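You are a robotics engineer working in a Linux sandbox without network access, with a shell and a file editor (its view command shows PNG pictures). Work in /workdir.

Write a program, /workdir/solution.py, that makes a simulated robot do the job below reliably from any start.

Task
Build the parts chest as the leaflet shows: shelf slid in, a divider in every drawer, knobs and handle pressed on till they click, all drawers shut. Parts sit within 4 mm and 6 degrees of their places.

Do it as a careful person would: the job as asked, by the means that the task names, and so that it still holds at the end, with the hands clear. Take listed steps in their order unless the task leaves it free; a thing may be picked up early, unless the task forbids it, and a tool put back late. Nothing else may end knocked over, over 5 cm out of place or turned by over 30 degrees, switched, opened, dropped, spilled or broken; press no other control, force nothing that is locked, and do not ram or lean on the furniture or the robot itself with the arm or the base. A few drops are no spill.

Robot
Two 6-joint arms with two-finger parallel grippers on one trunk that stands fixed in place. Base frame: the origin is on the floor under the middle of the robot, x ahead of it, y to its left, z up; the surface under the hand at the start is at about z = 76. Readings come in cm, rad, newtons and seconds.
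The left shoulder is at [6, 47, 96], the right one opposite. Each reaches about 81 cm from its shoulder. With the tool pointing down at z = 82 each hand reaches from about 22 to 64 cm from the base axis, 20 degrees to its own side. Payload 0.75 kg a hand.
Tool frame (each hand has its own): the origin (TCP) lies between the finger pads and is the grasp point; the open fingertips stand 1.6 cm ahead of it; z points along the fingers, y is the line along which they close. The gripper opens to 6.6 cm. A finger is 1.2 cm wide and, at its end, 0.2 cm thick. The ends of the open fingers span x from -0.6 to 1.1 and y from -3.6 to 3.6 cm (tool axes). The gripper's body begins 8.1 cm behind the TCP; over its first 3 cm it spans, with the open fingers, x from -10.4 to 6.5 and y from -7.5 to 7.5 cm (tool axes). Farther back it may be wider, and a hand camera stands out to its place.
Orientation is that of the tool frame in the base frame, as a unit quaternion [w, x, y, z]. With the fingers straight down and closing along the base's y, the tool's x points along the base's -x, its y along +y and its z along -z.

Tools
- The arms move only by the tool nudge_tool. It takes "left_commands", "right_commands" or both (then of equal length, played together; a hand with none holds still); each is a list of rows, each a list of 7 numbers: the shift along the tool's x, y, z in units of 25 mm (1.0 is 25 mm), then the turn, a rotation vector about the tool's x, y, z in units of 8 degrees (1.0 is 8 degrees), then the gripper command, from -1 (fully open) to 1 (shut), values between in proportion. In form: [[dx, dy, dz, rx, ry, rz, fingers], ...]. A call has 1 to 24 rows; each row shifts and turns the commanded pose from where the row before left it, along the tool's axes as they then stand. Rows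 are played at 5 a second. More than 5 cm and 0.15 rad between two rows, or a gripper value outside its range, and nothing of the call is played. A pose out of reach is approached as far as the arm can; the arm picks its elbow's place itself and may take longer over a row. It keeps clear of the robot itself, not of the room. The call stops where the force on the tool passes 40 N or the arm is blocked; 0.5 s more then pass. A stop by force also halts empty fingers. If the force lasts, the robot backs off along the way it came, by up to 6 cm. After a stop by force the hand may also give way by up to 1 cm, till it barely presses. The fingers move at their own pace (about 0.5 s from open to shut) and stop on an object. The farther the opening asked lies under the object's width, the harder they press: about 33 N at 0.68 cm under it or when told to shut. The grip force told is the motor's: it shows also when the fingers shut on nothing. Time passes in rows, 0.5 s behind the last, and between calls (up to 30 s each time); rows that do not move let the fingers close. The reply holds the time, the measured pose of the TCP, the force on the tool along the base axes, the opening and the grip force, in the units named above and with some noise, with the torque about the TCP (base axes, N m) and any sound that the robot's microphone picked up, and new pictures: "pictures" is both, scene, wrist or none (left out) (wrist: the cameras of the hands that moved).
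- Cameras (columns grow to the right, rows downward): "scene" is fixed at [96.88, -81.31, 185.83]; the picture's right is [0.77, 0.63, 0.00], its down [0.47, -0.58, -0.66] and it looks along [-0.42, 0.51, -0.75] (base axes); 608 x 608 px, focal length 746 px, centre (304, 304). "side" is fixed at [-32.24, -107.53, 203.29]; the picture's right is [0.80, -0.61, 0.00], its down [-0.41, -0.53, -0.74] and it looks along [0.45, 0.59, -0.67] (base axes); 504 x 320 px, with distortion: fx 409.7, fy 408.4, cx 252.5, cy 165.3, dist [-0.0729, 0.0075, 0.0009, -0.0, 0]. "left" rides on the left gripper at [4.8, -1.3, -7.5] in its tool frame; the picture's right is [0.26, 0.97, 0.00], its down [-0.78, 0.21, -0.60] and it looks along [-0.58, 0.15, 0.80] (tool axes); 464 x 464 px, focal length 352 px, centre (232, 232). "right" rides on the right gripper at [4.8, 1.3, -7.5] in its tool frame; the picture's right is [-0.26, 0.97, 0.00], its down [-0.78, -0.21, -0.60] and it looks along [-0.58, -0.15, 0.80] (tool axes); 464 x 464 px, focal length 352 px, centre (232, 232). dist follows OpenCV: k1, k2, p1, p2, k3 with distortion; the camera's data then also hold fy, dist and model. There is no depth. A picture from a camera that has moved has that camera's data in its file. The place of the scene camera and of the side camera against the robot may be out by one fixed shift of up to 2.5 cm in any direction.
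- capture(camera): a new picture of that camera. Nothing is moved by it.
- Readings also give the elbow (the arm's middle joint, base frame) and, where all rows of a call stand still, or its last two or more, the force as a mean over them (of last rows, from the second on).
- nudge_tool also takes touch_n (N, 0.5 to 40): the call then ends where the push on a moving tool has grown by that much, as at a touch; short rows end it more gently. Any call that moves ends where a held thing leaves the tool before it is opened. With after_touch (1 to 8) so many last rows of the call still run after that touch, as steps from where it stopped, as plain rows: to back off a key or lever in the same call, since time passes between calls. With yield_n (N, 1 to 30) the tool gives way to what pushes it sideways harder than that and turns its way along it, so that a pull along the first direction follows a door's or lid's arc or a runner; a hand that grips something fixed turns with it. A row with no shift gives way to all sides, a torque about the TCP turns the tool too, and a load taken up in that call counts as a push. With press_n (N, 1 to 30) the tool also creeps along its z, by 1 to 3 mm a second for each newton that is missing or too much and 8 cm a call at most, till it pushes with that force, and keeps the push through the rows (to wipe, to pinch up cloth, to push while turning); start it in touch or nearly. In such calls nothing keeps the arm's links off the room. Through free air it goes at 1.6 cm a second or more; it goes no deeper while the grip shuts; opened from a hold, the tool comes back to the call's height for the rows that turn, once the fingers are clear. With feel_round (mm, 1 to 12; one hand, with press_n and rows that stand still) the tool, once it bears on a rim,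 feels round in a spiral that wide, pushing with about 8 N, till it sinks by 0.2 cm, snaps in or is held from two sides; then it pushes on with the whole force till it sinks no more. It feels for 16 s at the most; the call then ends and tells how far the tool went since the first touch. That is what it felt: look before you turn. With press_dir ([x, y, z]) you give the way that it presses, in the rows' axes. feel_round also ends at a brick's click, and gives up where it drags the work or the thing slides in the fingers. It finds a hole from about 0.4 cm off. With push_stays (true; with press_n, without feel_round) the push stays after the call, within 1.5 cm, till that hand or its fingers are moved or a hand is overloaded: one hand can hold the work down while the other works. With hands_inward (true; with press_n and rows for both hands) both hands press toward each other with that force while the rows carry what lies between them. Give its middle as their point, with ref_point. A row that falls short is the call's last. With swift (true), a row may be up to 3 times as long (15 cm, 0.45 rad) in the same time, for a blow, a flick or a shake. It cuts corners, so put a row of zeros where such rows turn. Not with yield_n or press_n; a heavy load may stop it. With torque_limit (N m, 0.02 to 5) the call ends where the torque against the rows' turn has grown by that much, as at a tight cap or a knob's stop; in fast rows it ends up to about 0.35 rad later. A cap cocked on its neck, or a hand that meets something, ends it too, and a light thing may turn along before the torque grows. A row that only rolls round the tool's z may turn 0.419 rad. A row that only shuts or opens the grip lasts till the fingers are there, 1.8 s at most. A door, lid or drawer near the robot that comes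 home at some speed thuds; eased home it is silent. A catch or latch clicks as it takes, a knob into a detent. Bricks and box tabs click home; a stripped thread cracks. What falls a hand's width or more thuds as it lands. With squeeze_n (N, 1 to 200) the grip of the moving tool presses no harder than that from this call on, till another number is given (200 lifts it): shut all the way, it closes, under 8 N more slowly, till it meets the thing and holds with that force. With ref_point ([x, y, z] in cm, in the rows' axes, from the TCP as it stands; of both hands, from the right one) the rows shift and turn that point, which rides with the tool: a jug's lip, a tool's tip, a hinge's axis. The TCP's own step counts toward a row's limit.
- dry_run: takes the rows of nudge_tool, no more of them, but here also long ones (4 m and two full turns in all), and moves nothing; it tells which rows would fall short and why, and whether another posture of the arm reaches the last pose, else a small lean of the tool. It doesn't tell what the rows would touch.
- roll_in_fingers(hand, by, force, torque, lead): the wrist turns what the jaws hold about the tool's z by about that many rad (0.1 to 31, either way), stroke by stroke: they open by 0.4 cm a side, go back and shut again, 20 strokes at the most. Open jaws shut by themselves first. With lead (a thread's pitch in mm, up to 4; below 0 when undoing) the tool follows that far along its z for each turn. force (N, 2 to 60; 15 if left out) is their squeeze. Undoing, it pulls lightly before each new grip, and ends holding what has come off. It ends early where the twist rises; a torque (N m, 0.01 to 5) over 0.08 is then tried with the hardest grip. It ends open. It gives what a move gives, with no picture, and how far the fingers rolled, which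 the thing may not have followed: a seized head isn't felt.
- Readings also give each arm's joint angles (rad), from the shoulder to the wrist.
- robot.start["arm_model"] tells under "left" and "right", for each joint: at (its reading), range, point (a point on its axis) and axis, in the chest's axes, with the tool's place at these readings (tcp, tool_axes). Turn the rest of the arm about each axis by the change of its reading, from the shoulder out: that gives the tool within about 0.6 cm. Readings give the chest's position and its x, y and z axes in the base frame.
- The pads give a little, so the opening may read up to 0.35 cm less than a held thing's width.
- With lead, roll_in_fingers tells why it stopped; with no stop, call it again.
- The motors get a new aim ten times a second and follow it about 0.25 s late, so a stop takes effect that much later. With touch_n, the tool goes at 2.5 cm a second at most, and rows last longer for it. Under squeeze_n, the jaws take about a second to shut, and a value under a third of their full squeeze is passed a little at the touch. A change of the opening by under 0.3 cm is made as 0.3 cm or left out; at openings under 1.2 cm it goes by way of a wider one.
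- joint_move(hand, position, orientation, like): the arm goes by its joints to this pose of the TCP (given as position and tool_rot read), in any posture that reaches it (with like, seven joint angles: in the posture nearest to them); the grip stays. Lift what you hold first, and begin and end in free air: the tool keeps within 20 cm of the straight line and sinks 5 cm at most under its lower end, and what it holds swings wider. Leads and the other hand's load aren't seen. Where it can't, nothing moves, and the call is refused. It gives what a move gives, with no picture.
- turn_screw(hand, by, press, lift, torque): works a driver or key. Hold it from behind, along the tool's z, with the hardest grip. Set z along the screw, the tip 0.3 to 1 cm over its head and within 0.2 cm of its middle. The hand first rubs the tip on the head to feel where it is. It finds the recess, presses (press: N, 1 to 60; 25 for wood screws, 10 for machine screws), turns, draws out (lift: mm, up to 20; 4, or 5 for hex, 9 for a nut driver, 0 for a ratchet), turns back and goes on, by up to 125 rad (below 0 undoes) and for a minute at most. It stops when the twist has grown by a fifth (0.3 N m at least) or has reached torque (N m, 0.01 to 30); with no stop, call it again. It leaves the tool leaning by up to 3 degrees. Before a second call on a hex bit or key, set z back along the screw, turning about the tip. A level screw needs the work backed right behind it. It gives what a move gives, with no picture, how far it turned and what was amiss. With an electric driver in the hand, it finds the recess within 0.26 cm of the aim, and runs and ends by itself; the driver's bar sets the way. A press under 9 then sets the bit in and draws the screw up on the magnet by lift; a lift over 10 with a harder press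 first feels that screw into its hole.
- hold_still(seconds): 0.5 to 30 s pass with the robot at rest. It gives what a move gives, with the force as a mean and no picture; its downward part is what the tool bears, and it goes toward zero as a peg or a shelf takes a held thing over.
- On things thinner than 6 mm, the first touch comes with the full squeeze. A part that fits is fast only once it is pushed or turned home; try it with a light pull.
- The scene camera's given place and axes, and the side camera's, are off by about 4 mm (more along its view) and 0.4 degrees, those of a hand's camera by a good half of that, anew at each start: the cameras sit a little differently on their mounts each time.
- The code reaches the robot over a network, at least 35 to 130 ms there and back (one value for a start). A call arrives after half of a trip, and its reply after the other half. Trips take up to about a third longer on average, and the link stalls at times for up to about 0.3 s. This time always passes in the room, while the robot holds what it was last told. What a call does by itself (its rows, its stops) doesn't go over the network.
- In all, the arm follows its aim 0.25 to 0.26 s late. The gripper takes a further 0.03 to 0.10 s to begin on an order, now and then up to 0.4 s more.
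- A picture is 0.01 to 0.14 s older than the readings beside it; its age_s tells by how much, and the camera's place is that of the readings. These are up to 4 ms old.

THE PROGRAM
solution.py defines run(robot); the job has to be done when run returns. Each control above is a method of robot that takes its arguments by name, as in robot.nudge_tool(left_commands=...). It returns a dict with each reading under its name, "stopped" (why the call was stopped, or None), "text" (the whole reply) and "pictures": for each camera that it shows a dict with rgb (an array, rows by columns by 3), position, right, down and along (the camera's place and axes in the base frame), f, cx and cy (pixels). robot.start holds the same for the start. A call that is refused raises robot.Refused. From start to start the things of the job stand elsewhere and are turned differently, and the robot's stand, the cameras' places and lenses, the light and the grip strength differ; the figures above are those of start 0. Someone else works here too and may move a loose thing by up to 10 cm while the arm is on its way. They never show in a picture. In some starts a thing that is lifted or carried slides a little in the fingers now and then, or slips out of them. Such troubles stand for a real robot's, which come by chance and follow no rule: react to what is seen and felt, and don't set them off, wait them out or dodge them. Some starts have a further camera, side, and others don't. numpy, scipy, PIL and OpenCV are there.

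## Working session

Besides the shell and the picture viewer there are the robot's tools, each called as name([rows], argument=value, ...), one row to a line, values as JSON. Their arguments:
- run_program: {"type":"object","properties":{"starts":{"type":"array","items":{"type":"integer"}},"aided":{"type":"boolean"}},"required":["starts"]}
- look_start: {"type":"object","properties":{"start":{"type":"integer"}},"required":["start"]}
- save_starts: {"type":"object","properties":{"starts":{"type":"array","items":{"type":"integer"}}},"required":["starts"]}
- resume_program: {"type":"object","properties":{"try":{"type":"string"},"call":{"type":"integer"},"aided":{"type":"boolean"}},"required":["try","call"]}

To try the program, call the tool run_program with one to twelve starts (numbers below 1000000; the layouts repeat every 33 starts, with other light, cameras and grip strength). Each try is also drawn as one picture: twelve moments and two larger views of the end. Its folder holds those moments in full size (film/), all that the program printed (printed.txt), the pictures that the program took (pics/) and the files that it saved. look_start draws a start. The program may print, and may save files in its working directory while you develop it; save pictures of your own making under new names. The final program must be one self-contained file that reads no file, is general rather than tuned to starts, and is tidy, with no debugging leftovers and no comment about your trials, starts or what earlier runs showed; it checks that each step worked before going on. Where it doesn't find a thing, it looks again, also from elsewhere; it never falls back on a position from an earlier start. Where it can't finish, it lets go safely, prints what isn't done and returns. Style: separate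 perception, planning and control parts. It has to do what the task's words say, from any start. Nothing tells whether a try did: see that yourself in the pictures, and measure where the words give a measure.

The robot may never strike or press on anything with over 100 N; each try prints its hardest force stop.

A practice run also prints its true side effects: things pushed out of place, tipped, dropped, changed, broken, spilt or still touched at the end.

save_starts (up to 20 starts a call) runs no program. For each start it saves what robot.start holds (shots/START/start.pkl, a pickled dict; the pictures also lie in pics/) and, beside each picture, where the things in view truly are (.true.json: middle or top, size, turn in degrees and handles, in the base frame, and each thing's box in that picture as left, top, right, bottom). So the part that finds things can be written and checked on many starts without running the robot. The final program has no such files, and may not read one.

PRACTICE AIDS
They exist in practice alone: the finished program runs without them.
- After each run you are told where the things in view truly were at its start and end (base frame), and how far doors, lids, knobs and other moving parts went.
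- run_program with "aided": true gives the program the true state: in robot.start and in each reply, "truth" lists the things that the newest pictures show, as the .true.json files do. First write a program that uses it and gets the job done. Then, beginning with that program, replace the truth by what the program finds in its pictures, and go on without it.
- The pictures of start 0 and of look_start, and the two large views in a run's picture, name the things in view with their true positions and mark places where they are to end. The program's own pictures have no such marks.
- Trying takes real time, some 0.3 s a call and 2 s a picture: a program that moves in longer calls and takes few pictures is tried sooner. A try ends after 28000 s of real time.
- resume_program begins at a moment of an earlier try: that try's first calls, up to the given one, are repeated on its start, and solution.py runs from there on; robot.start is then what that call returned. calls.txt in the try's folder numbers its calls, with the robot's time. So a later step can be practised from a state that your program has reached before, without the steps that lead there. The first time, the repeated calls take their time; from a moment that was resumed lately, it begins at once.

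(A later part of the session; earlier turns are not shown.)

```bash
cd /workdir/dev; cat src/45* src/47* src/48* src/50*
```

```text
# ---------------------------------------------------------------------------
# Perception: finding things by their colour in charts of the bench
# ---------------------------------------------------------------------------

WHOLE_BENCH = np.array([(30.0, -76.0), (86.0, 68.0)])


class Chart:
    """Several views laid over each other on a level grid; columns run along x and rows along y."""

    def __init__(self, views, area=WHOLE_BENCH, cell=0.35):
        self.views, self.corner, self.cell = views, np.array(area[0], float), cell
        self.size = tuple(int(count) for count in (area[1] - self.corner) / cell)
        self.places = self.corner + cell * np.stack(np.meshgrid(*map(np.arange, self.size)), -1)

    def cell_at(self, frame):
        return tuple(np.round((frame[:2, 3] - self.corner) / self.cell).astype(int)[::-1])

    def share(self, stuff, height, prior=0.0):
        """How far the views agree that each cell at a height shows a stuff, and the weight of those views."""
        total, weight = np.zeros((2, *self.size[::-1]), np.float32)
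        for view in self.views:
            homography = view.level_homography(self.corner, self.cell, TABLE_Z + height)
            columns, rows = (np.arange(count, dtype=np.float32) for count in self.size)
            depth = (homography[2, 0] * columns + homography[2, 2]).astype(np.float32) \
                + (homography[2, 1] * rows).astype(np.float32)[:, None]
            usable = view.clear if stuff == "green" else view.clear & (view.stuffs["green"] < 128)
            layers = warp(cv2.merge([view.stuffs[stuff] * usable, usable * 255]), homography, self.size)
            sharpness = np.where(depth > 1, 30 / np.maximum(depth, 18), 0) ** 3 / 255
            total += sharpness * layers[..., 0]
            weight += sharpness * layers[..., 1]
        return (total + 0.15 * prior) / (weight + 0.15), weight

    def covered(self, outline):
        cells = np.round((np.asarray(outline)[:, :2] - self.corner) / self.cell * 16).astype(np.int32)
        return cv2.fillConvexPoly(np.zeros(self.size[::-1], np.uint8), cv2.convexHull(cells), 1, shift=4) > 0

    def stencil(self, rectangles, yaw, radius):
        image = np.zeros((2 * radius + 1,) * 2, np.uint8)
        for x0, x1, y0, y1 in rectangles:
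            corners = np.array([(x0, y0), (x1, y0), (x1, y1), (x0, y1)]) @ rot_z(yaw)[:2, :2].T
            cv2.fillConvexPoly(image, np.round((corners / self.cell + radius) * 16).astype(np.int32), 255, shift=4)
        return image.astype(np.float32)

    def matches(self, share, inside, around, yaws, apart, most, least=0.3):
        """The best poses and scores of a pattern that has the stuff inside and none around it."""
        radius = int(np.max(np.hypot(*np.abs(np.array(around)).reshape(-1, 2, 2).max(2).T)) / self.cell) + 2
        best, turned = np.full(share.shape, -1, np.float32), np.zeros(share.shape)
        for yaw in yaws:
            core = self.stencil(inside, yaw, radius)
            rim = np.maximum(self.stencil(around, yaw, radius) - cv2.dilate(core, None), 0)
            score = cv2.filter2D(share, -1, core / core.sum() - rim / rim.sum(), borderType=cv2.BORDER_CONSTANT)
            turned[score > best] = yaw
            best = np.maximum(best, score)
        found = []
        while len(found) < most and best.max() > least:
            cell = np.unravel_index(best.argmax(), best.shape)
            found.append((flat_pose(*self.places[cell], turned[cell]), float(best[cell])))
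            best[np.linalg.norm(self.places - self.places[cell], axis=2) < apart] = -1
        return found

    def slabs(self, share, shape, most, least=0.3, rim=1.2, step=7.5):
        """Poses and scores of patches with a shape's outline."""
        x, y = shape.high[:2] - self.cell / 2
        return self.matches(share, [(-x, x, -y, y)], [(-x - rim, x + rim, -y - rim, y + rim)],
                            np.arange(-90, 90, step) * DEG, 1.8 * min(x, y), most, least)


def around(frame, reach):
    return frame[:2, 3] + np.array([[-reach], [reach]])


def nearest_views(views, frame, count):
    """The views that show a place, the closest first."""
    showing = [view for view in views if view.shows(frame[:3, 3] + Z)]
    return sorted(showing, key=lambda view: np.linalg.norm(view.camera[:3, 3] - frame[:3, 3]))[:count]


def footprint(shape, frame, margin=0.0):
    bounds = zip(shape.low - margin, shape.high + margin)
    return apply(frame, list(itertools.product(*bounds)))[:, :2]


def facing_evidence(thing, frame, views, others):
    """By how many pieces of edge the pictures bear out the marks of the front better than at the other end."""
    marks, chance = (CASE_MARKS, 0.68) if thing.shape is CASE else (DRAWER_MARKS, 0.4)
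    for part in thing.parts(DIVIDER) + thing.parts(KNOB):
        marks = marks.joined(part.shape, part.frame[:3, 3])

    def evidence(candidate):
        support, count = edge_support(marks, candidate, views, thing.placed(candidate) + others)
        return (support - chance) * count
    return evidence(frame) - evidence(turned(frame))


def best_fits(fits, least, most=1):
    """The frames of the best supported fits that do not lie on one another."""
    frames = []
    for frame, support, count in sorted(fits, key=lambda fit: 2 / (fit[2] + 1) - fit[1]):
        if support > least and count >= 12 and all(distance(frame, other) > 1.3 for other in frames):
            frames.append(frame)
    return frames[:most]


def aim_knob(views, middle):
    """The fit of a knob that lies on its side near a place: the red body, and the way its steel pin points."""
    chart = Chart(views, around(pose(middle), 2.6), 0.1)
    red, steel = (chart.share(stuff, middle[2] - TABLE_Z)[0] for stuff in ("red", "steel"))
    centre = middle[:2]
    for reach in (1.6, 1.2):
        weights = red ** 4 * (np.linalg.norm(chart.places - centre, axis=2) < reach) + 1e-9
        centre = np.tensordot(weights, chart.places, 2) / weights.sum()
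    offsets = chart.places - centre
    pin = steel ** 2 * (np.abs(np.linalg.norm(offsets, axis=2) - 1.3) < 0.3)
    bearings = np.arctan2(offsets[..., 1], offsets[..., 0])
    yaws = np.arange(0, 360, 6) * DEG
    scores = np.array([np.sum(pin * np.exp(12 * np.cos(bearings - yaw) - 12)) for yaw in yaws])
    peaks = np.flatnonzero((scores >= np.roll(scores, 1)) & (scores >= np.roll(scores, -1)))
    fits = [fit_edges(KNOB, flat_pose(*centre, yaws[peak], middle[2]) @ pose(X * KNOB_LENGTH / 2),
                      views[:3], level_ways(0.12, 7 * DEG), count=160)
            for peak in sorted(peaks, key=lambda index: -scores[index])[:3]]
    return max(fits, key=lambda fit: fit[1])


def refit_knob(fit, frame, views, ways, others=()):
    """A poor fit of a knob, or a clearly better one in which it has turned or rolled from its frame."""
    middle = frame @ pose(-X * KNOB_LENGTH / 2)
    starts = [turned(middle, yaw * DEG) @ pose(X * KNOB_LENGTH / 2) for yaw in range(30, 360, 30)]
    starts.append(aim_knob(views, middle[:3, 3])[0])
    best = max((fit_edges(KNOB, start, views, ways, others, count=160) for start in starts), key=lambda other: other[1])
    return best if best[1] > fit[1] + 0.06 else fit


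class Finder:
    """Searches views of the bench for things, leaving out the places of those that are known."""

    def __init__(self, views, world):
        self.views, self.world, self.chart = views, world, Chart(views)

    @property
    def known(self):
        return self.world.placed()

    def find(self, shape, most):
        searches = {LEAFLET: self.leaflet, CASE: self.case, DRAWER: self.drawers, SHELF: self.shelf, REST: self.rest,
                    HANDLE: self.handle, KNOB: self.knobs, DIVIDER: self.dividers}
        return searches[shape](most) if shape in searches else self.plank(shape)

    def share(self, stuff, height, without=(), margin=0.8, prior=0.0):
        """A stuff's share in the chart, blank under the leaflet and under known things of some shapes."""
        share = self.chart.share(stuff, height, prior)[0]
        for shape, frame in self.known:
            if shape is LEAFLET:
                share[self.chart.covered(apply(frame, [(x, y, 0) for x in (1, 40) for y in (-24, 24)]))] = 0
            elif shape in without:
                share[self.chart.covered(footprint(shape, frame, margin))] = 0
        return share

    def blockers(self, frame):
        return [entry for entry in self.known if entry[0] in (CASE, DRAWER) and distance(entry[1], frame) > 1.5]

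    def fit(self, shape, frame, ways, count=4, rounds=(1.0, 0.25)):
        views = nearest_views(self.views, frame @ pose(shape.middle), count)
        return fit_edges(shape, frame, views, ways, self.blockers(frame), rounds)

    def faced(self, thing, frame, habit):
        """The frame, turned round if its front shows at the other end; habit favours the way the thing faced."""
        views = self.views if thing.shape is CASE else nearest_views(self.views, frame, 4)
        evidence = facing_evidence(thing, frame, views, self.blockers(frame))
        return frame if evidence + habit * frame[:3, 0] @ thing.frame[:3, 0] > 0 else turned(frame)

    def leaflet(self, most):
        share = 1 - self.share("bench", 0.3, prior=0.3) ** 0.5
        found = self.chart.matches(share, [(0, 7, -20.5, 20.5)], [(-4, 7, -25, 25)], np.arange(-30, 31, 3) * DEG, 30, most)
        return [fit_edges(LEAFLET, flat @ pose(axes=rot_y(LEAFLET_LEAN)), self.views, level_ways(0.7, 1.5 * DEG))[0]
                for flat, _ in found]

    def case(self, most):
        found = self.chart.slabs(self.share("green", CASE_TOP, prior=0.6) ** 3, CASE, most)
        return best_fits([self.fit(CASE, flat, level_ways(0.5, 3 * DEG), 8) for flat, _ in found], 0.45)

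    def drawers(self, most):
        share = self.share("steel", DRAWER_TOP, (CASE, DRAWER, SHELF, RACK), 0.3) ** 1.5
        return best_fits([self.fit(DRAWER, flat, level_ways(0.3, 4 * DEG))
                          for flat, _ in self.chart.slabs(share, DRAWER, most + 4, rim=0.9)], 0.55, most)

    def shelf(self, most):
        """The shelf may lie on the bench, on its rest or aslant with one edge on each."""
        ways = level_ways(0.4, 3 * DEG) + tilting_ways(0.3, 4 * DEG)
        starts = [pose(Z * 0.2), pose(Z * 1.6)] + [pose(Z * height, rotation(sign * tilt * DEG * axis)) for sign in (1, -1)
                                                  for height, tilt, axis in ((0.9, 11, Y), (1.5, 20, Y), (1.0, 7, X))]
        return best_fits([self.fit(SHELF, flat @ start, ways, rounds=(1.0, 0.5, 0.2)) for start in starts for flat, _ in
                          self.chart.slabs(self.share("steel", 1.2, (CASE, DRAWER, RACK)), SHELF, most)], 0.55)

    def handle(self, most):
        """The handle lies on its side or stands on its pins."""
        fits, bar = [], (-0.2, 0.2, -3.2, 3.2)
        for stance, bars in ((HANDLE_LYING, [bar, (0.5, 2.6, 3.8, 4.2), (0.5, 2.6, -4.2, -3.8)]), (HANDLE_STANDING, [bar])):
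            share = np.sqrt(self.share("steel", apply(stance, Z * BAR_Z)[2], (CASE, DRAWER, SHELF, RACK), 0.5))
            wide = cv2.morphologyEx(share, cv2.MORPH_OPEN, np.ones((int(2.2 / self.chart.cell),) * 2))
            share[self.chart.places[..., 0] < self.world.edge] = 0
            found = self.chart.matches(np.maximum(share - wide, 0), bars, [(-1.5, bars[-1][1] + 1.5, -5.4, 5.4)],
                                       np.arange(0, 360, 7.5) * DEG, 3, 3, 0.3)
            fits += [self.fit(HANDLE, flat @ stance, level_ways(0.25, 4 * DEG), 6) for flat, _ in found]
        log("handles", [(desc(f), round(s, 2), c) for f, s, c in fits if s > 0.6])
        return best_fits([fit for fit in fits if apply(fit[0], Z * BAR_Z)[0] > self.world.edge + 1], 0.68, most)

    def knobs(self, most):
        """A knob lies on the bench or on one of the strips."""
        raised = np.any([np.zeros(self.chart.size[::-1], bool)] + [
            self.chart.covered(footprint(*entry)) for entry in self.known if entry[0] in (LONG_STRIP, SHORT_STRIP)], 0)
        heights = KNOB_RADIUS + raised * LONG_STRIP.high[2]
        share = sum(self.share("red", height, (KNOB,), 0.2) * (heights == height) for height in np.unique(heights))
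        found = self.chart.matches(share, [(-0.5, 0.5, -0.5, 0.5)], [(-2.2, 2.2, -2.2, 2.2)], [0.0], 1.6, most, 0.4)
        return [aim_knob(nearest_views(self.views, flat, 4), flat[:3, 3] + Z * heights[self.chart.cell_at(flat)])[0]
                for flat, _ in found]

    def dividers(self, most):
        """The dividers stand in the slots of the rack."""
        taken = [frame for shape, frame in self.known if shape is DIVIDER]
        slots = [rack @ slot for shape, rack in self.known if shape is RACK for slot in SLOTS]
        return best_fits([self.fit(DIVIDER, slot, level_ways(0.1, 1 * DEG)) for slot in slots
                          if all(distance(slot, frame) > 1.6 for frame in taken)], 0.5, most)

    def woodwork(self):
        share = np.sqrt(self.share("wood", 1.3, (LONG_STRIP, RACK, SHORT_STRIP), 1.2, prior=0.1))
        return share * (self.chart.places[..., 1] < 30)

    def plank(self, shape):
        share = self.woodwork()
        if shape is RACK:
            share = cv2.morphologyEx(share, cv2.MORPH_CLOSE, np.ones((4, 4)))
        return [self.fit(shape, flat, level_ways(0.3, 2 * DEG))[0] for flat, _ in self.chart.slabs(share, shape, 1, step=4)]

    def rest(self, most):
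        """If the rest does not show, it is under the shelf that lies raised."""
        rails = [(-3.8, 3.8, 4.4, 5.7), (-3.8, 3.8, -5.7, -4.4), (-1, 1, -4.4, 4.4)]
        found = self.chart.matches(self.woodwork(), rails, [(-5, 5, -7, 7)], np.arange(-90, 90, 5) * DEG, 9, most, 0.25)
        hidden = [along_bench(flat_pose(0, 0, 0), shelf.frame) for shelf in self.world.all(SHELF)
                  if shelf.frame[2, 3] > TABLE_Z + 0.6]
        return [flat for flat, _ in found] or hidden

    def bench_edge(self):
        """The x at which the bench begins."""
        profile = np.percentile(self.chart.share("bench", 0, prior=0.5)[0], 70, axis=0)
        xs = self.chart.places[0, :, 0]
        return float(np.max(xs[(profile < 0.8) & (xs < 44)], initial=xs[0])) + self.chart.cell

    def clutter(self):
        """Places of whatever else stands on the bench; its height is not known."""
        chart = self.chart
        share, weight = chart.share("bench", 1.0, prior=0.5)
        foreign = (share < 0.3) & (weight > 0.2) & (chart.places[..., 0] > self.world.edge + 8)
        for shape, frame in self.known:
            foreign &= ~chart.covered(footprint(shape, frame, 3.5))
            if shape is LEAFLET:
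                foreign &= ~chart.covered(apply(frame, [(x, y, 0) for x in (1, 40) for y in (-24, 24)]))
        _, labels, sizes, _ = cv2.connectedComponentsWithStats(foreign.astype(np.uint8))
        return chart.places[foreign & (sizes[labels, cv2.CC_STAT_AREA] * chart.cell ** 2 > 25)]

    def blind_spots(self):
        """Places beside the case that it hides from all the views."""
        chart = self.chart
        blind = chart.share("red", KNOB_RADIUS)[1] < 0.25
        return np.vstack([np.zeros((0, 2))] + [
            chart.places[blind & chart.covered(footprint(CASE, frame, 9)) & ~chart.covered(footprint(CASE, frame, 1.2))]
            for shape, frame in self.known if shape is CASE])
# ---------------------------------------------------------------------------
# Perception: keeping stock of what stands where
# ---------------------------------------------------------------------------

STOCK = {LEAFLET: 1, CASE: 1, LONG_STRIP: 1, RACK: 1, SHORT_STRIP: 1,
         DIVIDER: 6, DRAWER: 6, SHELF: 1, REST: 1, KNOB: 6, HANDLE: 1}
PARTS = (CASE, SHELF, DIVIDER, KNOB, DRAWER, HANDLE)


class Thing:
    """A loose thing or a part of one. The frames of its fitted parts are told in its own.

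    A shelf is shaken if its case has been carried since it was first home.
    """

    def __init__(self, shape):
        self.shape, self.frame, self.fitted = shape, np.eye(4), []
        self.seat, self.home, self.shaken, self.setbacks = None, False, False, 0

    def placed(self, frame=None):
        frame = self.frame if frame is None else frame
        return [(self.shape, frame)] + [entry for part in self.fitted for entry in part.placed(frame @ part.frame)]

    @property
    def look(self):
        """The shape that it shows. Drawers have too much play in their bays to serve as marks of the case."""
        whole = self.shape
        for part in self.fitted:
            whole = whole.joined(part.look, part.frame[:3, 3], part.home and part.shape not in (DRAWER, HANDLE))
        return whole

    def parts(self, shape):
        return [part for part in self.fitted if part.shape is shape]

    @property
    def radius(self):
        return float(np.linalg.norm(self.shape.high[:2]))

    @property
    def underside(self):
        return np.vstack([apply(seat, shape.underside) for shape, seat in self.placed(np.eye(4))
                          if shape is self.shape or shape is KNOB])


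class World:
    """The things on the bench and in the hands, and those that have gone from their last known places."""

    def __init__(self):
        self.things, self.lost = [], []
        self.edge, self.clutter, self.blind = None, np.zeros((0, 2)), np.zeros((0, 2))

    def all(self, shape):
        return [thing for thing in self.things if thing.shape is shape]

    def placed(self, *without):
        return [entry for thing in self.things if thing not in without for entry in thing.placed()]

    def lacking(self, shape):
        entries = self.placed() + [entry for thing in self.lost for entry in thing.placed()[1:]]
        return STOCK[shape] - sum(entry[0] is shape for entry in entries)

    def lose(self, thing):
        if thing in self.things:
            self.things.remove(thing)
            self.lost.append(thing)

    def regain(self, thing):
        self.lost.remove(thing)
        self.things.append(thing)

    def nearest_lost(self, shape, frame):
        """The distance to the nearest lost thing of a shape, and that thing."""
        return min(((distance(thing.frame, frame), thing) for thing in self.lost if thing.shape is shape),
                   key=lambda entry: entry[0], default=(math.inf, None))

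    def fit(self, part, target, seat, short=0 * Z):
        self.things.remove(part)
        part.seat, part.frame = seat, shifted(seat, short)
        part.home, part.shaken = not np.any(short), False
        target.fitted.append(part)

    def unfit(self, part, target):
        target.fitted.remove(part)
        part.frame = target.frame @ part.frame
        self.lost.append(part)


def confirm_things(world, finder, held):
    """Sharpens the poses of the things that the views bear out, and loses those that they deny."""
    for thing in [thing for thing in world.things if thing not in held]:
        frame, support, count = finder.fit(thing.look, thing.frame, level_ways(0.2, 2 * DEG))
        if thing.shape is KNOB and 0.55 < support < 0.85:
            frame, support, count = refit_knob((frame, support, count), frame, nearest_views(finder.views, frame, 3),
                                               level_ways(0.15, 7 * DEG), finder.blockers(frame))
        log("confirm", thing.shape.name, dd(thing.frame, frame), round(support, 2), count)
        if count >= 12 and support < 0.55:
            world.lose(thing)
        elif count >= 12:
            thing.frame = finder.faced(thing, frame, 6) if thing.shape in (CASE, DRAWER) and not thing.fitted else frame


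def search_things(world, finder, shape):
    """Finds those that are lacking of a shape; each is taken for the lost one that was nearest."""
    frames = finder.find(shape, world.lacking(shape))
    for frame in sorted(frames, key=lambda found: world.nearest_lost(shape, found)[0]):
        known = world.nearest_lost(shape, frame)[1]
        thing = known or Thing(shape)
        if shape in (CASE, DRAWER):
            frame = finder.faced(thing, frame, 100 if thing.parts(SHELF) else 6 if known or shape is DRAWER else 0)
        log("found", shape.name, desc(frame), known and dd(known.frame, frame))
        thing.frame = frame
        if known:
            world.lost.remove(known)
        world.things.append(thing)


def take_stock(world, views, held=()):
    finder = Finder(views, world)
    world.edge = world.edge or finder.bench_edge()
    confirm_things(world, finder, held)
    for shape in STOCK:
        if world.lacking(shape) > 0:
            search_things(world, finder, shape)
        for thing in [thing for thing in world.lost if thing.shape is shape and shape not in PARTS]:
            world.regain(thing)
    if not held:
        world.clutter = finder.clutter()
        world.blind = finder.blind_spots() if any(map(world.lacking, PARTS)) else np.zeros((0, 2))
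# ---------------------------------------------------------------------------
# Perception: measuring one thing in a picture from close by
# ---------------------------------------------------------------------------


def fit_standing(thing, view, others):
    """The frame of a thing that stands on the bench, or None if it is not near its known place."""
    tilts = tilting_ways(0.15, 1.5 * DEG) if thing.shape in (SHELF, HANDLE) else tilting_ways(0.08, 0.2 * DEG)
    ways = level_ways(0.3, (6 if thing.shape is KNOB else 3) * DEG) + tilts
    frame, support, count = fit_widely(thing.look, thing.frame, [view], ways, others)
    if thing.shape is KNOB and support < 0.9:
        frame, support, count = refit_knob((frame, support, count), thing.frame, [view], ways, others)
    log("measure", thing.shape.name, desc(frame), dd(thing.frame, frame), round(support, 2), count)
    shot("m", view, thing.placed(frame))
    return frame if support > (0.45 if distance(frame, thing.frame) < 0.4 else 0.62) else None


def slid_frames(thing, frame, tool):
    """Where a thing may be that has slid far between the pads, or has also swivelled under its weight."""
    axis, pads = tool[:3, 1], apply(tool, Z * 0.8)
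    down = unit(axis[2] * axis - Z)
    aside = [shifted(frame, side * 0.8 * cross(down, axis) + drop * down) for side in (-1, 1) for drop in (0, 0.9)]
    lower = [shifted(frame, drop * down) for drop in (0.7, 1.3, 1.9, 2.5)]
    droop = np.sign(cross(apply(frame, thing.shape.middle) - pads, -Z) @ axis) * 16 * DEG
    return aside + lower + [pose(pads, rotation(droop * axis)) @ shifted(low, -pads) for low in lower]


def fit_held(thing, frame, view, others):
    """The frame of the thing between the fingers, which may have slid from a frame; None if it does not show."""
    ways = held_ways(view.tool, frame, 0.2, 3 * DEG)
    fits = [fit_widely(thing.look, frame, [view], ways, others)]
    if fits[0][1] < 0.68:
        far = [fit_edges(thing.look, start, [view], ways, others) for start in slid_frames(thing, frame, view.tool)]
        fits += [fit for fit in far if fit[1] > 0.68]
    fitted, support, count = max(fits, key=lambda fit: fit[1] - 2 / (fit[2] + 1) + 0.08 * (fit is fits[0]))
    log("hold", thing.shape.name, dd(frame, fitted), round(support, 2), count, len(fits))
    shot("h", view, thing.placed(fitted))
    return fitted if support > 0.5 else None


def fit_seated(part, target, frame, way, view):
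    """How far a part is short of its seat on a target at some frame, or None if it does not show there."""
    others = [(target.shape, frame)] + [entry for other in target.fitted if other is not part
                                        for entry in other.placed(frame @ other.frame) if entry[0].opaque]
    ways = [np.r_[frame[:3, :3] @ axis * (0.3 if axis @ way else 0.07), 0, 0, 0] for axis in np.eye(3)]
    ways.append(np.r_[0, 0, 0, Z * 0.7 * DEG])
    fitted, support, count = fit_widely(part.look, frame @ part.frame, [view], ways, others)
    log("seated", part.shape.name, dd(frame @ part.seat, fitted), round(support, 2), count, true_offset(None, part.shape, target, part.seat))
    shot("home", view, part.placed(fitted))
    return float((part.seat - inverse(frame) @ fitted)[:3, 3] @ way) if support > 0.55 and count >= 8 else None
# ---------------------------------------------------------------------------
# Planning: what is in the way
# ---------------------------------------------------------------------------


class Relief:
    """The height of all that stands on the bench, on a grid. A standing handle topples easily and gets more room."""

    CELL, CORNER, SIZE = 0.2, np.array([26.0, -80.0]), (310, 780)

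    def __init__(self, world, *without):
        self.things = [thing for thing in world.things if thing not in without]
        self.heights = np.maximum(self.patches(world.clutter, 60, 15), self.patches(world.blind, 2 * KNOB_RADIUS, 3))
        slabs = []
        for shape, frame in world.placed(*without):
            boxes = zip(shape.centres, shape.halves)
            if shape is LEAFLET:
                boxes = [((4, 0, z), (4, 21, 1)) for z in range(1, 31, 2)]
            elif shape is DRAWER:
                boxes = [(shape.middle, shape.high - shape.middle)]
            elif shape is HANDLE and frame[2, 2] > 0.5:
                boxes = [(shape.middle, shape.high - shape.middle + (1.0, 1.0, 0.3))]
            for centre, half in boxes:
                corners = apply(frame, centre + half * np.array(list(itertools.product((-1, 1), repeat=3))))
                slabs.append((corners[:, 2].max() - TABLE_Z, corners[:, :2]))
        standing = np.zeros_like(self.heights)
        for height, outline in sorted(slabs, key=lambda slab: slab[0]):
            cells = np.round((outline - self.CORNER) / self.CELL * 16).astype(np.int32)
            cv2.fillConvexPoly(standing, cv2.convexHull(cells), float(height), shift=4)
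        self.heights = np.maximum(self.heights, standing)
        self.widened = {}

    def patches(self, places, height, size):
        heights = np.zeros(self.SIZE[::-1], np.float32)
        heights[tuple(self.cells(places)[::-1])] = height
        return cv2.dilate(heights, np.ones((size, size), np.uint8))

    def cells(self, points):
        return [np.clip((points[..., axis] - self.CORNER[axis]) / self.CELL + 0.5, 0, self.SIZE[axis] - 1)
                .astype(np.int32) for axis in (0, 1)]

    def under(self, points, reach):
        """The greatest height within a level distance of each point."""
        radius = round(reach / self.CELL)
        if radius not in self.widened:
            disc = cv2.getStructuringElement(cv2.MORPH_ELLIPSE, (2 * radius + 1,) * 2)
            self.widened[radius] = cv2.dilate(self.heights, disc)
        columns, rows = self.cells(points)
        return self.widened[radius][rows, columns]

    def clears(self, frames, points, margin, radius=0.0, floor=0.0, droop=0.0):
        """For each frame, whether balls round these of its points keep a margin from the things, and droop more above them.

        From the bare bench they need only keep the distance floor.
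        """
        points = apply_each(frames, points)
        heights = self.under(points, margin + radius)
        return np.all(points[..., 2] - radius - TABLE_Z >= np.where(heights > 0, heights + margin + droop, floor), axis=1)

    def clears_hand(self, tools, opening, margin, floor=0.0):
        return (self.clears(tools, finger_points(round(opening, 1)), margin, floor=floor)
                & self.clears(tools, BALLS, 0.3 + margin, BALL_RADIUS, 0.5))

    def crowding(self, tools, opening):
        """A cost for the hand's nearness to things, infinite where it would touch them."""
        costs = np.where(self.clears_hand(tools, opening, 0.0), 4.0, np.inf)
        for margin, cost in ((0.4, 1.2), (1.0, 0.0)):
            fits = np.flatnonzero(costs < np.inf)
            costs[fits[self.clears_hand(tools[fits], opening, margin)]] = cost
        return costs
```

```bash
cd /workdir/dev; cat src/52* src/55*
```

```text
# ---------------------------------------------------------------------------
# Planning: the ways to hold each part
# ---------------------------------------------------------------------------


class Grip:
    """The tool's pose in a part's frame, given by the fingertips' place and angles in degrees.

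    The hand may lean at the approach; the part then rights itself in the fingers.
    They close to the width, or to at most the slack more.
    """

    def __init__(self, tips, yaw, pitch, width, opening, cost=0.0, lean=0.0, slack=0.0, resting=np.eye(4)):
        self.pose, self.approach = (inverse(resting) @ pose(tips, tool_axes(yaw * DEG, pitch * DEG, angle * DEG))
                                    @ pose(-FINGERTIP) for angle in (0, lean))
        self.tips, self.yaw, self.pitch, self.lean = np.array(tips, float), yaw, pitch, lean
        self.width, self.slack, self.opening, self.cost = width, slack, opening, cost

    def price(self, arm):
        return self.cost + 1.5 * arm.setbacks[self]


def lowest_tips(pitch, gap):
    """The height of the fingertips' middle when their lower corner is a gap above a surface."""
    return gap + 0.5 * abs(math.sin(pitch * DEG))


CASE_GRIPS = [Grip((0, y, CASE_TOP + lowest_tips(pitch, 0.05)), yaw, pitch, 1.4, 3.2,
                   pitch / 25 + abs(math.cos(yaw * DEG)))
              for y in (-SOCKET_Y, SOCKET_Y) for yaw in np.add.outer((0, 180), (0, 45, 67.5, 90, 112.5, 135)).flat
              for pitch in (0, 20, 35)]

SHELF_GRIPS = [Grip((x * math.cos(yaw * DEG), y, SHELF_PLATE + lowest_tips(pitch, 0.15 + abs(lean) / 60)), yaw, pitch,
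                    0.12, 2.0, abs(lean) / 2.5 + abs(x) / 5 + 2 * (pitch > 45), lean, abs(lean) / 35)
               for y in (-RIB_Y, RIB_Y) for yaw in (0, 180) for lean in (0, -8, 8, -16, 16, -24, 24, -31, 31)
               for x, pitch in ((0, 0), (0, 20), (0, 40), (-2.7, 25), (-2.7, 40), (-2.7, 50))
               if abs(lean) < 20 or pitch < 30]

DIVIDER_GRIPS = [Grip((0, 0, DIVIDER_TOP - 1.1), yaw, pitch, 0.16, 1.8, pitch / 20)
                 for yaw in (90, -90) for pitch in (0, 15, 30)]

DRAWER_GRIPS = [Grip((x * math.cos(yaw * DEG), 0, z), yaw, pitch, 5.1, 6.2, abs(x) / 5 + (z > 2) * 2 + (pitch < 0))
                for yaw in (0, 180) for z in (1.4, 2.4)
                for x, pitch in ((2.3, -20), (2.3, 0), (0, 0), (0.5, 20), (1, 40), (-2.6, 25), (-2.6, 42))]

WALL_GRIPS = [Grip((x, math.sin(yaw * DEG), DRAWER_TOP - 1.1), yaw, pitch, 0.12, 2.0, 7)
              for x in (-4.1, 4.1) for yaw in (-90, 90) for pitch in (0, 25, 45)]


def knob_grip(yaw, pitch, opening, cost, gap=0.2, slack=0.0):
    middle = -X * (1.1 - 0.65 * abs(math.sin(yaw * DEG)))
    ahead = 0.4 * math.sin(pitch * DEG) * rot_z(yaw * DEG)[:, 0]
    return Grip(middle + ahead + Z * (lowest_tips(pitch, gap) - KNOB_RADIUS), yaw, pitch, 1.6, opening, cost, slack=slack)


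KNOB_GRIPS = [knob_grip(yaw, pitch, opening, (pitch < 0) + (opening < 3))
              for yaw in (0, 180) for pitch in (-20, 0, 22, 40) for opening in (3.2, 2.4)]
ROUGH_KNOB_GRIPS = ([knob_grip(yaw, pitch, 3.4, 3 + pitch / 20 + 2 * (yaw % 90 == 60), slack=0.9)
                     for yaw in range(0, 360, 30) if yaw % 180 for pitch in (0, 25, 40, 49)]
                    + [knob_grip(yaw, 49, 3.2, 3) for yaw in (0, 180)]
                    + [knob_grip(yaw, pitch, 1.9, 6, gap=0.5) for yaw in (0, 180) for pitch in (0, 20)])

LEG_GRIPS = [Grip((BAR_Z - 0.95 + 0.35 * math.sin(pitch * DEG), y, lowest_tips(pitch, 0.05)), yaw,
                  pitch * math.cos(yaw * DEG), 0.95, 2.0, (25 - pitch) / 10, resting=HANDLE_LYING)
             for y in (-SOCKET_Y, SOCKET_Y) for yaw in (0, 180) for pitch in (15, 25)]
LYING_GRIPS = ([Grip((0, y, lowest_tips(pitch, 0.05)), yaw, pitch, 0.93, 2.4, abs(y) / 2 + pitch / 20, resting=HANDLE_LYING)
                for y in (-1.8, 0, 1.8) for yaw in (-90, 90) for pitch in (0, 20, 40)]
               + [Grip((BAR_Z - 0.95 + 0.35 * math.sin(pitch * DEG) * math.cos(yaw * DEG), y, lowest_tips(pitch, 0.05)),
                       yaw, pitch, 0.95, 2.0, 2 + pitch / 20, slack=0.2, resting=HANDLE_LYING)
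                  for y in (-SOCKET_Y, SOCKET_Y) for yaw in (0, 180) for pitch in (0, 20, 40)])
BAR_GRIPS = [Grip((0, 0, BAR_Z - 0.9), yaw, pitch, 0.93, 2.6, abs(pitch) / 20)
             for yaw in (-90, 90) for pitch in (-15, 0, 15, 30)]

GRIPS = {CASE: CASE_GRIPS, SHELF: SHELF_GRIPS, DIVIDER: DIVIDER_GRIPS, DRAWER: DRAWER_GRIPS,
         KNOB: KNOB_GRIPS + ROUGH_KNOB_GRIPS, HANDLE: LEG_GRIPS + LYING_GRIPS + BAR_GRIPS}
STANCES = {KNOB: [pose(Z * KNOB_RADIUS)], HANDLE: [HANDLE_LYING, HANDLE_STANDING]}

# Where the shut fingertips bear on a part to push it home
PUSHES = {SHELF: [Grip((-4.7, y, -0.4), 0, pitch, 0, 0, abs(pitch - 36) / 10) for y in (-RIB_Y, RIB_Y) for pitch in (36, 45)],
          DRAWER: [Grip((-DRAWER_END - KNOB_LENGTH - 0.4, 0, 1.5), 0, pitch, 0, 0, abs(pitch - 36) / 10)
                   for pitch in (36, 45)],
          DIVIDER: [Grip(Z * DIVIDER_TOP, yaw, pitch, 0, 0, pitch / 10) for yaw in (0, 180) for pitch in (0, 15)],
          HANDLE: [Grip(Z * BAR_Z - WIRE_RADIUS * tool_axes(yaw * DEG, pitch * DEG)[:, 2], yaw, pitch, 0, 0,
                        abs(pitch) / 8 + abs(lean) / 15, lean)
                   for yaw in (0, 180) for pitch in (-10, 0, 10, 20) for lean in (0, -20, 20)]}


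def grips_for(thing):
    """A drawer can also be taken by an end wall that has no knob."""
    walls = [grip for grip in WALL_GRIPS if thing.shape is DRAWER and (grip.tips[0] > 0 or not thing.parts(KNOB))]
    return GRIPS[thing.shape] + walls
# ---------------------------------------------------------------------------
# Planning: routes by which parts get from grip to grip, and the hands' paths
# ---------------------------------------------------------------------------

HOVER = 3.5
MOVE_PRICE = 8.0
ROUND = math.inf
# The room that a path keeps from things, in the order in which it is tried: all round, and more above them
HAND_ROOM, LOAD_ROOM = [(1.4, 0), (0.6, 0)], [(2.4, 0), (1.4, 0), (0.6, 0)]
CASE_ROOM = [(1.2, ROUND), (0.5, ROUND), (1.4, 2.6), (0.6, 2.0)]


class NoWay(Failure):
    """Planning finds no way."""


def movable(thing):
    return thing.shape in PARTS and thing.shape is not DIVIDER and not thing.parts(DRAWER)


def hovering(tools, height=HOVER):
    """The poses from which the hand goes down to these."""
    return shifted(tools, height * (0.5 * Z - 0.5 * tools[..., :3, 2]))


def clearing_height(thing, grip):
    """The height of hovering at which the fingertips are just above the thing that they are to take."""
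    return 3.8 if thing.shape is DRAWER and grip.width > 1 else 1.9


def pose_costs(arm, relief, tools, opening):
    """What it costs a hand to come down to each pose."""
    costs = arm.strain(tools)
    reached = np.flatnonzero(costs < np.inf)
    above = hovering(tools[reached])
    costs[reached] = np.maximum(costs[reached], arm.strain(above)) + relief.crowding(tools[reached], opening)
    costs[reached[~relief.clears_hand(above, opening, 0.4)]] = np.inf
    return costs


def putting_costs(arm, relief, tools, opening):
    """A thing is not put down where a hand could only just take it again, and rather where it can come straight down."""
    costs = pose_costs(arm, relief, tools, opening)
    good = np.flatnonzero(costs < 7)
    costs[costs >= 7] = np.inf
    costs[good] += np.minimum(arm.strain(shifted(tools[good], 7 * Z)) / 4, 3)
    return costs


def grip_costs(arm, relief, frames, grips):
    """A table of costs, with a row for each frame of the part and a column for each grip."""
    return np.stack([pose_costs(arm, relief, frames @ grip.approach, grip.opening) + grip.price(arm)
                     for grip in grips], 1)


def way_costs(ways, relief, frames):
    """For each frame of a part, the costs of the ways (arm, grip, cost of going on) to take it."""
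    return np.stack([pose_costs(arm, relief, frames @ grip.approach, grip.opening) + grip.price(arm) + onward
                     for arm, grip, onward in ways], 1)


def readiness(ways, relief, frames):
    return way_costs(ways, relief, frames).min(1)


def away_from(places, reach):
    def worth(relief, frames):
        gaps = np.min([np.linalg.norm(frames[:, :2, 3] - place[:2, 3], axis=1) for place in places], axis=0)
        return np.where(gaps > reach, 0.0, np.inf)
    return worth


def before_case(case, points):
    """Which points lie in the space before the case's front, where parts are slid in."""
    local = apply(inverse(case), points)
    return (local[..., 0] < 0) & (local[..., 0] > -21) & (np.abs(local[..., 1]) < 12.5)


def free_spots(world, relief, thing, step=2.0):
    """Frames at which the thing can be put down on the bare bench, and a cost for the tight, far or hindering ones."""
    stance = max(STANCES.get(thing.shape, [np.eye(4)]), key=lambda frame: frame[2, :3] @ thing.frame[2, :3])
    places = np.stack(np.meshgrid(np.arange(world.edge + 3, 68, step), np.arange(-62, 62, step)), -1).reshape(-1, 2)
    places = np.c_[places, np.zeros(len(places))]
    places = places[relief.under(places, 1.0) == 0]
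    frames = np.vstack([shifted(np.tile(flat_pose(0, 0, yaw * DEG) @ stance, (len(places), 1, 1)), places)
                        for yaw in range(0, 360, 15 if thing.shape is CASE else 30)])
    points = apply_each(frames, thing.underside)
    free = (points[..., 0].min(1) > world.edge + 1.0) & (relief.under(points, 0.8).max(1) == 0)
    frames, points = frames[free], points[free]
    costs = (2.5 * (relief.under(points, 2.0).max(1) > 0) + 1.0 * (points[..., 0].min(1) < world.edge + 3)
             + np.linalg.norm(frames[:, :3, 3] - thing.frame[:3, 3], axis=1) / 12)
    for case in world.all(CASE):
        if case is not thing:
            costs += 4.0 * before_case(case.frame, points).any(1)
    return frames, costs


def fragility(worth, relief, frames):
    """How much dearer it is to go on from each frame, whose worth is finite, if the thing comes to stand a little off it."""
    costs = []
    for x, y, yaw in ((0, 0, 0), (1, 1, 1), (1, -1, -1), (-1, 1, -1), (-1, -1, 1)):
        off = shifted(frames, (0.3 * x, 0.3 * y, 0))
        off[:, :3, :3] = rot_z(1.5 * yaw * DEG) @ frames[:, :3, :3]
        costs.append(worth(relief, off))
    return np.max(costs, axis=0) - costs[0]


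def case_touches(cases, points, margins):
    """Which frames of the case come within their margins of some of the points."""
    local = (points - cases[:, None, :3, 3]) @ cases[:, :3, :3]
    return np.all(np.abs(local) < CASE.high + np.reshape(margins, (-1, 1)), axis=2).any(1)


def passed_over(case, spots, things):
    """Which of the things the case would pass over on its straight way to a spot: a row for each spot."""
    twists = [difference(case.frame, spot) for spot in spots]
    frames = np.array([nudged(case.frame, share * twist) for twist in twists for share in np.arange(1, 12) / 12])
    return np.stack([case_touches(frames, apply(thing.frame, thing.underside), 0.9).reshape(len(spots), -1).any(1)
                     for thing in things], 1)


def crossing_costs(case, spots, things):
    """The case has little to hold it by, so it is kept low: parts are cleared from its way, and the rest shunned."""
    passed = passed_over(case, spots, things)
    fixed = passed[:, [not movable(thing) for thing in things]].sum(1)
    return np.where(fixed < 2, MOVE_PRICE * (passed.sum(1) + 1.5 * fixed), np.inf)


def wrist_turns(arm, start, ends):
    """A cost for each of the ends at which the hand only gets from a start by turning the long way round."""
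    return 2 * MOVE_PRICE * ramp(np.nan_to_num(np.abs(arm.solve(ends)[:, 5] - arm.solve(start)[5])), 2.8, 4.5)


def plan_move(arms, world, thing, worth):
    """The first move (arm, grip, spot) of the cheapest route to a good place, or None to leave the thing be.

    worth gives the cost of going on from each of an array of frames, among the things of a relief.
    """
    relief = Relief(world, thing)
    unlucky = MOVE_PRICE * max(0, thing.setbacks - 2)
    staying = worth(relief, thing.frame[None])[0] + unlucky
    if staying < MOVE_PRICE:
        return None
    holds = [(arm, grip) for arm in arms for grip in grips_for(thing)]
    taking = np.array([grip_costs(arm, relief, thing.frame[None], [grip])[0, 0] for arm, grip in holds])
    spots, spot_costs = free_spots(world, relief, thing)
    near = np.linalg.norm(spots[:, :2, 3] - thing.frame[:2, 3], axis=1) < 4
    to_go = direct = worth(relief, spots) + spot_costs + MOVE_PRICE + unlucky * near

    def costs_at(chosen, wanted):
        table = np.full((len(spots), len(holds)), np.inf)
        for index in np.flatnonzero(wanted):
            arm, grip = holds[index]
            table[chosen, index] = putting_costs(arm, relief, spots[chosen] @ grip.pose, grip.opening) + grip.price(arm)
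        return table

    totals = taking + costs_at(to_go < np.inf, taking < np.inf) + to_go[:, None]
    if min(staying, np.min(totals, initial=np.inf)) > 2.5 * MOVE_PRICE and taking.min() < np.inf:
        costs = costs_at(slice(None), (taking < np.inf) | [grip.cost < 3 for _, grip in holds])
        for _ in range(3):
            onward = np.min(costs + to_go[:, None], axis=0, initial=np.inf)
            to_go = np.minimum(to_go, np.min(costs + onward, axis=1) + spot_costs + MOVE_PRICE)
        totals = taking + costs + to_go[:, None]
    least = np.min(totals, axis=1, initial=np.inf)
    if np.any(least < staying):
        final = to_go[least.argmin()] == direct[least.argmin()]
        rivals = np.flatnonzero((to_go == direct) & (least < staying) if final else least < least.min() + MOVE_PRICE)
        rivals = rivals[np.argsort(least[rivals])[:400 if thing.shape is CASE else 150]]
        spots, totals = spots[rivals], totals[rivals]
        if final:
            totals += np.minimum(fragility(worth, relief, spots), np.inf if thing.shape is CASE else 3 * MOVE_PRICE)[:, None]
        if thing.shape is CASE:
            totals += crossing_costs(thing, spots, relief.things)[:, None]
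            totals += np.stack([wrist_turns(arm, thing.frame @ grip.pose, spots @ grip.pose) for arm, grip in holds], 1)
        spot, hold = np.unravel_index(totals.argmin(), totals.shape)
        log("plan", thing.shape.name, round(staying, 1), round(least.min(), 1), round(totals.min(), 1), final, len(rivals))
        if totals[spot, hold] < staying:
            return (*holds[hold], spots[spot])
    if staying == np.inf:
        raise NoWay(f"no way to bring the {thing.shape.name} where it is needed")
    return None


def taking_cost(arms, world, thing):
    relief = Relief(world, thing)
    return min(grip_costs(arm, relief, thing.frame[None], grips_for(thing)).min() for arm in arms)


def reaching_points(arms, relief, thing, most=12):
    """For each of the best ways to take a thing, the points that the hand fills as it comes down, and their radii."""
    ways = [(arm, grip, 0.0) for arm in arms for grip in grips_for(thing)]
    costs = way_costs(ways, relief, thing.frame[None])[0]
    tools = [(thing.frame @ ways[index][1].approach, ways[index][1].opening)
             for index in np.argsort(costs) if costs[index] < np.inf]
    return [body_balls(None, tool, opening) for tool, opening in tools[:most] + tools[most::4]]


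def in_the_way(cases, reaches, margin):
    """Which frames of the case leave none of these ways to take a thing."""
    blocked = np.ones(len(cases), bool)
    for centres, radii in reaches:
        blocked[blocked] = case_touches(cases[blocked], centres, margin + radii)
    return blocked


def plan_room(arms, world, thing, others, plan):
    """One of some others that hinders a plan for a thing, and the worth of the places that it might go to.

    They are thought away, first singly and then more and more, until the plan works; those that
    are hemmed in themselves come late, and the case last.
    """
    cases = [other for other in others if other.shape is CASE]
    others = sorted(set(others) - set(cases), key=lambda other: distance(other.frame, thing.frame))
    handy = [other for other in others if taking_cost(arms, world, other) < np.inf]
    others = handy + [other for other in others if other not in handy]
    heaps = [others[:count + 1] for count in range(len(others))]
    trial = copy.copy(world)
    for gone in [[other] for other in handy] + heaps + [heap + [case] for case in cases for heap in ([], others)]:
        trial.things = [kept for kept in world.things if kept not in gone]
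        with contextlib.suppress(NoWay):
            move, other = plan(trial), gone[-1]
            reaches = reaching_points(arms, Relief(trial, thing), thing) if other.shape is CASE else []
            if reaches and in_the_way(other.frame[None], reaches, 0.7)[0]:
                return other, lambda relief, frames: np.where(in_the_way(frames, reaches, 2.0), np.inf, 0.0)
            return other, away_from([thing.frame, other.frame] + ([move[2]] if move else []), 5 + thing.radius + other.radius)
    raise NoWay(f"no way to bring the {thing.shape.name} where it is needed")


def plan_clearing(arms, world, case, spot):
    """A part that lies in the case's way to a spot and can be moved, and the worth of places for it; or None."""
    parts = [thing for thing in world.things if movable(thing) and thing is not case]
    for part in itertools.compress(parts, passed_over(case, [spot], parts)[0] if parts else ()):
        worth = away_from(np.linspace(case.frame, spot, 5), 1.5 + case.radius + part.radius)
        with contextlib.suppress(NoWay):
            if plan_move(arms, world, part, worth):
                return part, worth
    return None


def setting_down(frames, hold, opening):
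    """Tool poses at which a held thing rests at these frames, or as near as the bench lets the fingers go."""
    tools = frames @ inverse(hold)
    lowest = apply_each(tools, finger_points(round(opening, 1)))[..., 2].min(1)
    return shifted(tools, np.maximum(TABLE_Z + 0.03 - lowest, 0)[:, None] * Z)


def plan_put(arm, world, thing, hold, opening, worth):
    """The best spot at which a hand can put down what it holds."""
    relief = Relief(world, thing)
    spots, costs = free_spots(world, relief, thing)
    putting = pose_costs(arm, relief, setting_down(spots, hold, opening), opening)
    costs += putting + 3 * MOVE_PRICE * (putting > 7)
    good = np.flatnonzero(costs < np.inf)
    if not len(good):
        raise NoWay(f"no room to put down the {thing.shape.name}")
    if worth:
        costs[good] += np.minimum(worth(relief, spots[good]), 3 * MOVE_PRICE)
    return spots[costs.argmin()]


def straight(start, end, step=3.5):
    whole = difference(start, end)
    count = int(max(np.linalg.norm(whole[:3]) / step, np.linalg.norm(whole[3:]) / 0.13)) + 1
    return np.array([nudged(start, whole * (index + 1) / count) for index in range(count)])


def sweeps(arm, start, end, pivot):
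    """Ways between two poses that turn about the vertical through a point of the tool, the short and the long way round."""
    first, last = apply(start, pivot), apply(end, pivot)
    turn = end[:3, :3] @ start[:3, :3].T
    short = math.atan2(turn[1, 0] - turn[0, 1], turn[0, 0] + turn[1, 1])
    tilt = rotation_vector(rot_z(-short) @ turn)
    for angle in (short, short - math.copysign(2 * math.pi, short)):
        count = int(max(distance(start, end) / 3.5, (abs(angle) + np.linalg.norm(tilt)) / 0.13)) + 1
        tools = [pose(first + share * (last - first), rot_z(share * angle) @ rotation(share * tilt) @ start[:3, :3])
                 @ pose(-pivot) for share in np.arange(1, count + 1) / count]
        yield np.array([arm.within_reach(tool, 59.8) for tool in tools[:-1]] + [end])


def swing(arm, start, end):
    """The way between two poses on which all joints turn evenly."""
    first, last = arm.solve(start), arm.solve(end)
    if np.isnan([first, last]).any():
        return end[None]
    count = int(np.sum(np.abs(last - first) * (14, 14, 10, 5, 7, 5))) + 1
    return np.array([arm.forward(first + (last - first) * (index + 1) / count) for index in range(count)])


def halved(start, tools):
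    """The poses of a way from a start together with those halfway between them."""
    return np.vstack([tools, (np.vstack([start[None], tools[:-1]]) + tools) / 2])


def body_balls(arm, tool, opening):
    """Centres and radii of balls that cover a hand and, if its arm is given, the forearm."""
    fingers = finger_points(round(opening, 1))
    centres = [apply(tool, BALLS), apply(tool, fingers)]
    radii = [np.full(len(BALLS), BALL_RADIUS), np.zeros(len(fingers))]
    if arm is not None:
        elbow, wrist = arm.chain(arm.solve(tool))[2][2:4]
        centres.append(np.linspace(wrist, elbow, 8))
        radii.append(np.full(8, 4.5))
    return np.vstack(centres), np.concatenate(radii)


def gap_between(first, second):
    (centres_a, radii_a), (centres_b, radii_b) = first, second
    return float(np.nanmin(np.linalg.norm(centres_a[:, None] - centres_b, axis=2) - radii_a[:, None] - radii_b))


def plan_path(arm, relief, other, start, goal, openings, thing=None, hold=None):
    """Tool poses from start to goal over the things between, as three lists of legs: rising, crossing and landing.

    other are the balls of the other arm. The fingers go from the first opening to the second on the crossing.
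    hold is the frame of the thing in the hand. A case hangs askew, and goes round things rather than over them.
    """
    shape = thing and thing.shape
    load = thing and apply(hold, thing.underside)
    pivot = hold[:3, 3] if shape is CASE else 0 * Z

    def clear(tools, margin, droop=0.0, widths=openings):
        free = np.all([relief.clears_hand(tools, width, margin, margin) for width in widths], axis=0)
        return free & relief.clears(tools, load, margin, 0, min(margin, 0.3 + margin / 3), droop) if thing else free

    def gap(tools):
        return min(gap_between(body_balls(arm, tool, max(openings)), other) for tool in tools)

    def smooth(tools):
        q = arm.solve(tools)
        return np.all(arm.room(q[1:]) > 0.02) and np.all(np.abs(np.diff(q, axis=0)) < 0.5) and np.all(q[1:, 4] > 0.1)

    def stops(end, room, width):
        """The end and the poses above or beside it that are in free air and in a clear line with it."""
        inward, middle = (unit((aim - end[:3, 3]) * (1, 1, 0)) for aim in (arm.shoulder, 30 * X))
        offsets = ([rot_z(yaw * DEG) @ X * reach for yaw in range(0, 360, 45) for reach in (2, 5)] if room[1] == ROUND else
                   [Z * rise + back for rise in (1.5, 3, 5, 8, 12, 17, 24) for back in (0, 5 * inward, 13 * inward, 7 * middle)])
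        poses = [arm.within_reach(shifted(end, offset)) for offset in offsets]
        lines = [straight(end, stop, 1.0) for stop, free in zip(poses, clear(np.array(poses), *room)) if free]
        return ([end] * bool(clear(end[None], *room)[0])
                + [line[-1] for line in lines if smooth(line) and clear(line[1:], 0.0, room[1], [width]).all()])

    def length(pair):
        corners = (start, *pair, goal)
        aslant = sum(np.linalg.norm((stop - end)[:2, 3]) for stop, end in zip(pair, (start, goal)))
        return aslant + sum(1.5 * math.sqrt(gone) + gone for gone in map(distance, corners, corners[1:]))

    least_gap = min(3.0, gap([start, goal]) - 0.5)
    for room in CASE_ROOM if shape is CASE else LOAD_ROOM if thing else HAND_ROOM:
        pairs = itertools.product(stops(start, room, openings[0]), stops(goal, room, openings[-1]))
        for up, over in sorted(pairs, key=length):
            swings = [] if shape in (CASE, DRAWER) else [swing(arm, up, over)]
            for middle in itertools.chain(sweeps(arm, up, over, pivot), swings):
                if clear(halved(up, middle), *room).all() and smooth(np.vstack([up[None], middle])):
                    rising, landing = [straight(start, up)] * (up is not start), [straight(over, goal)] * (over is not goal)
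                    if gap(np.vstack(rising + [middle] + landing)) > least_gap:
                        return rising, [middle], landing
    raise NoWay(f"no clear path for the {arm.side} hand")
```

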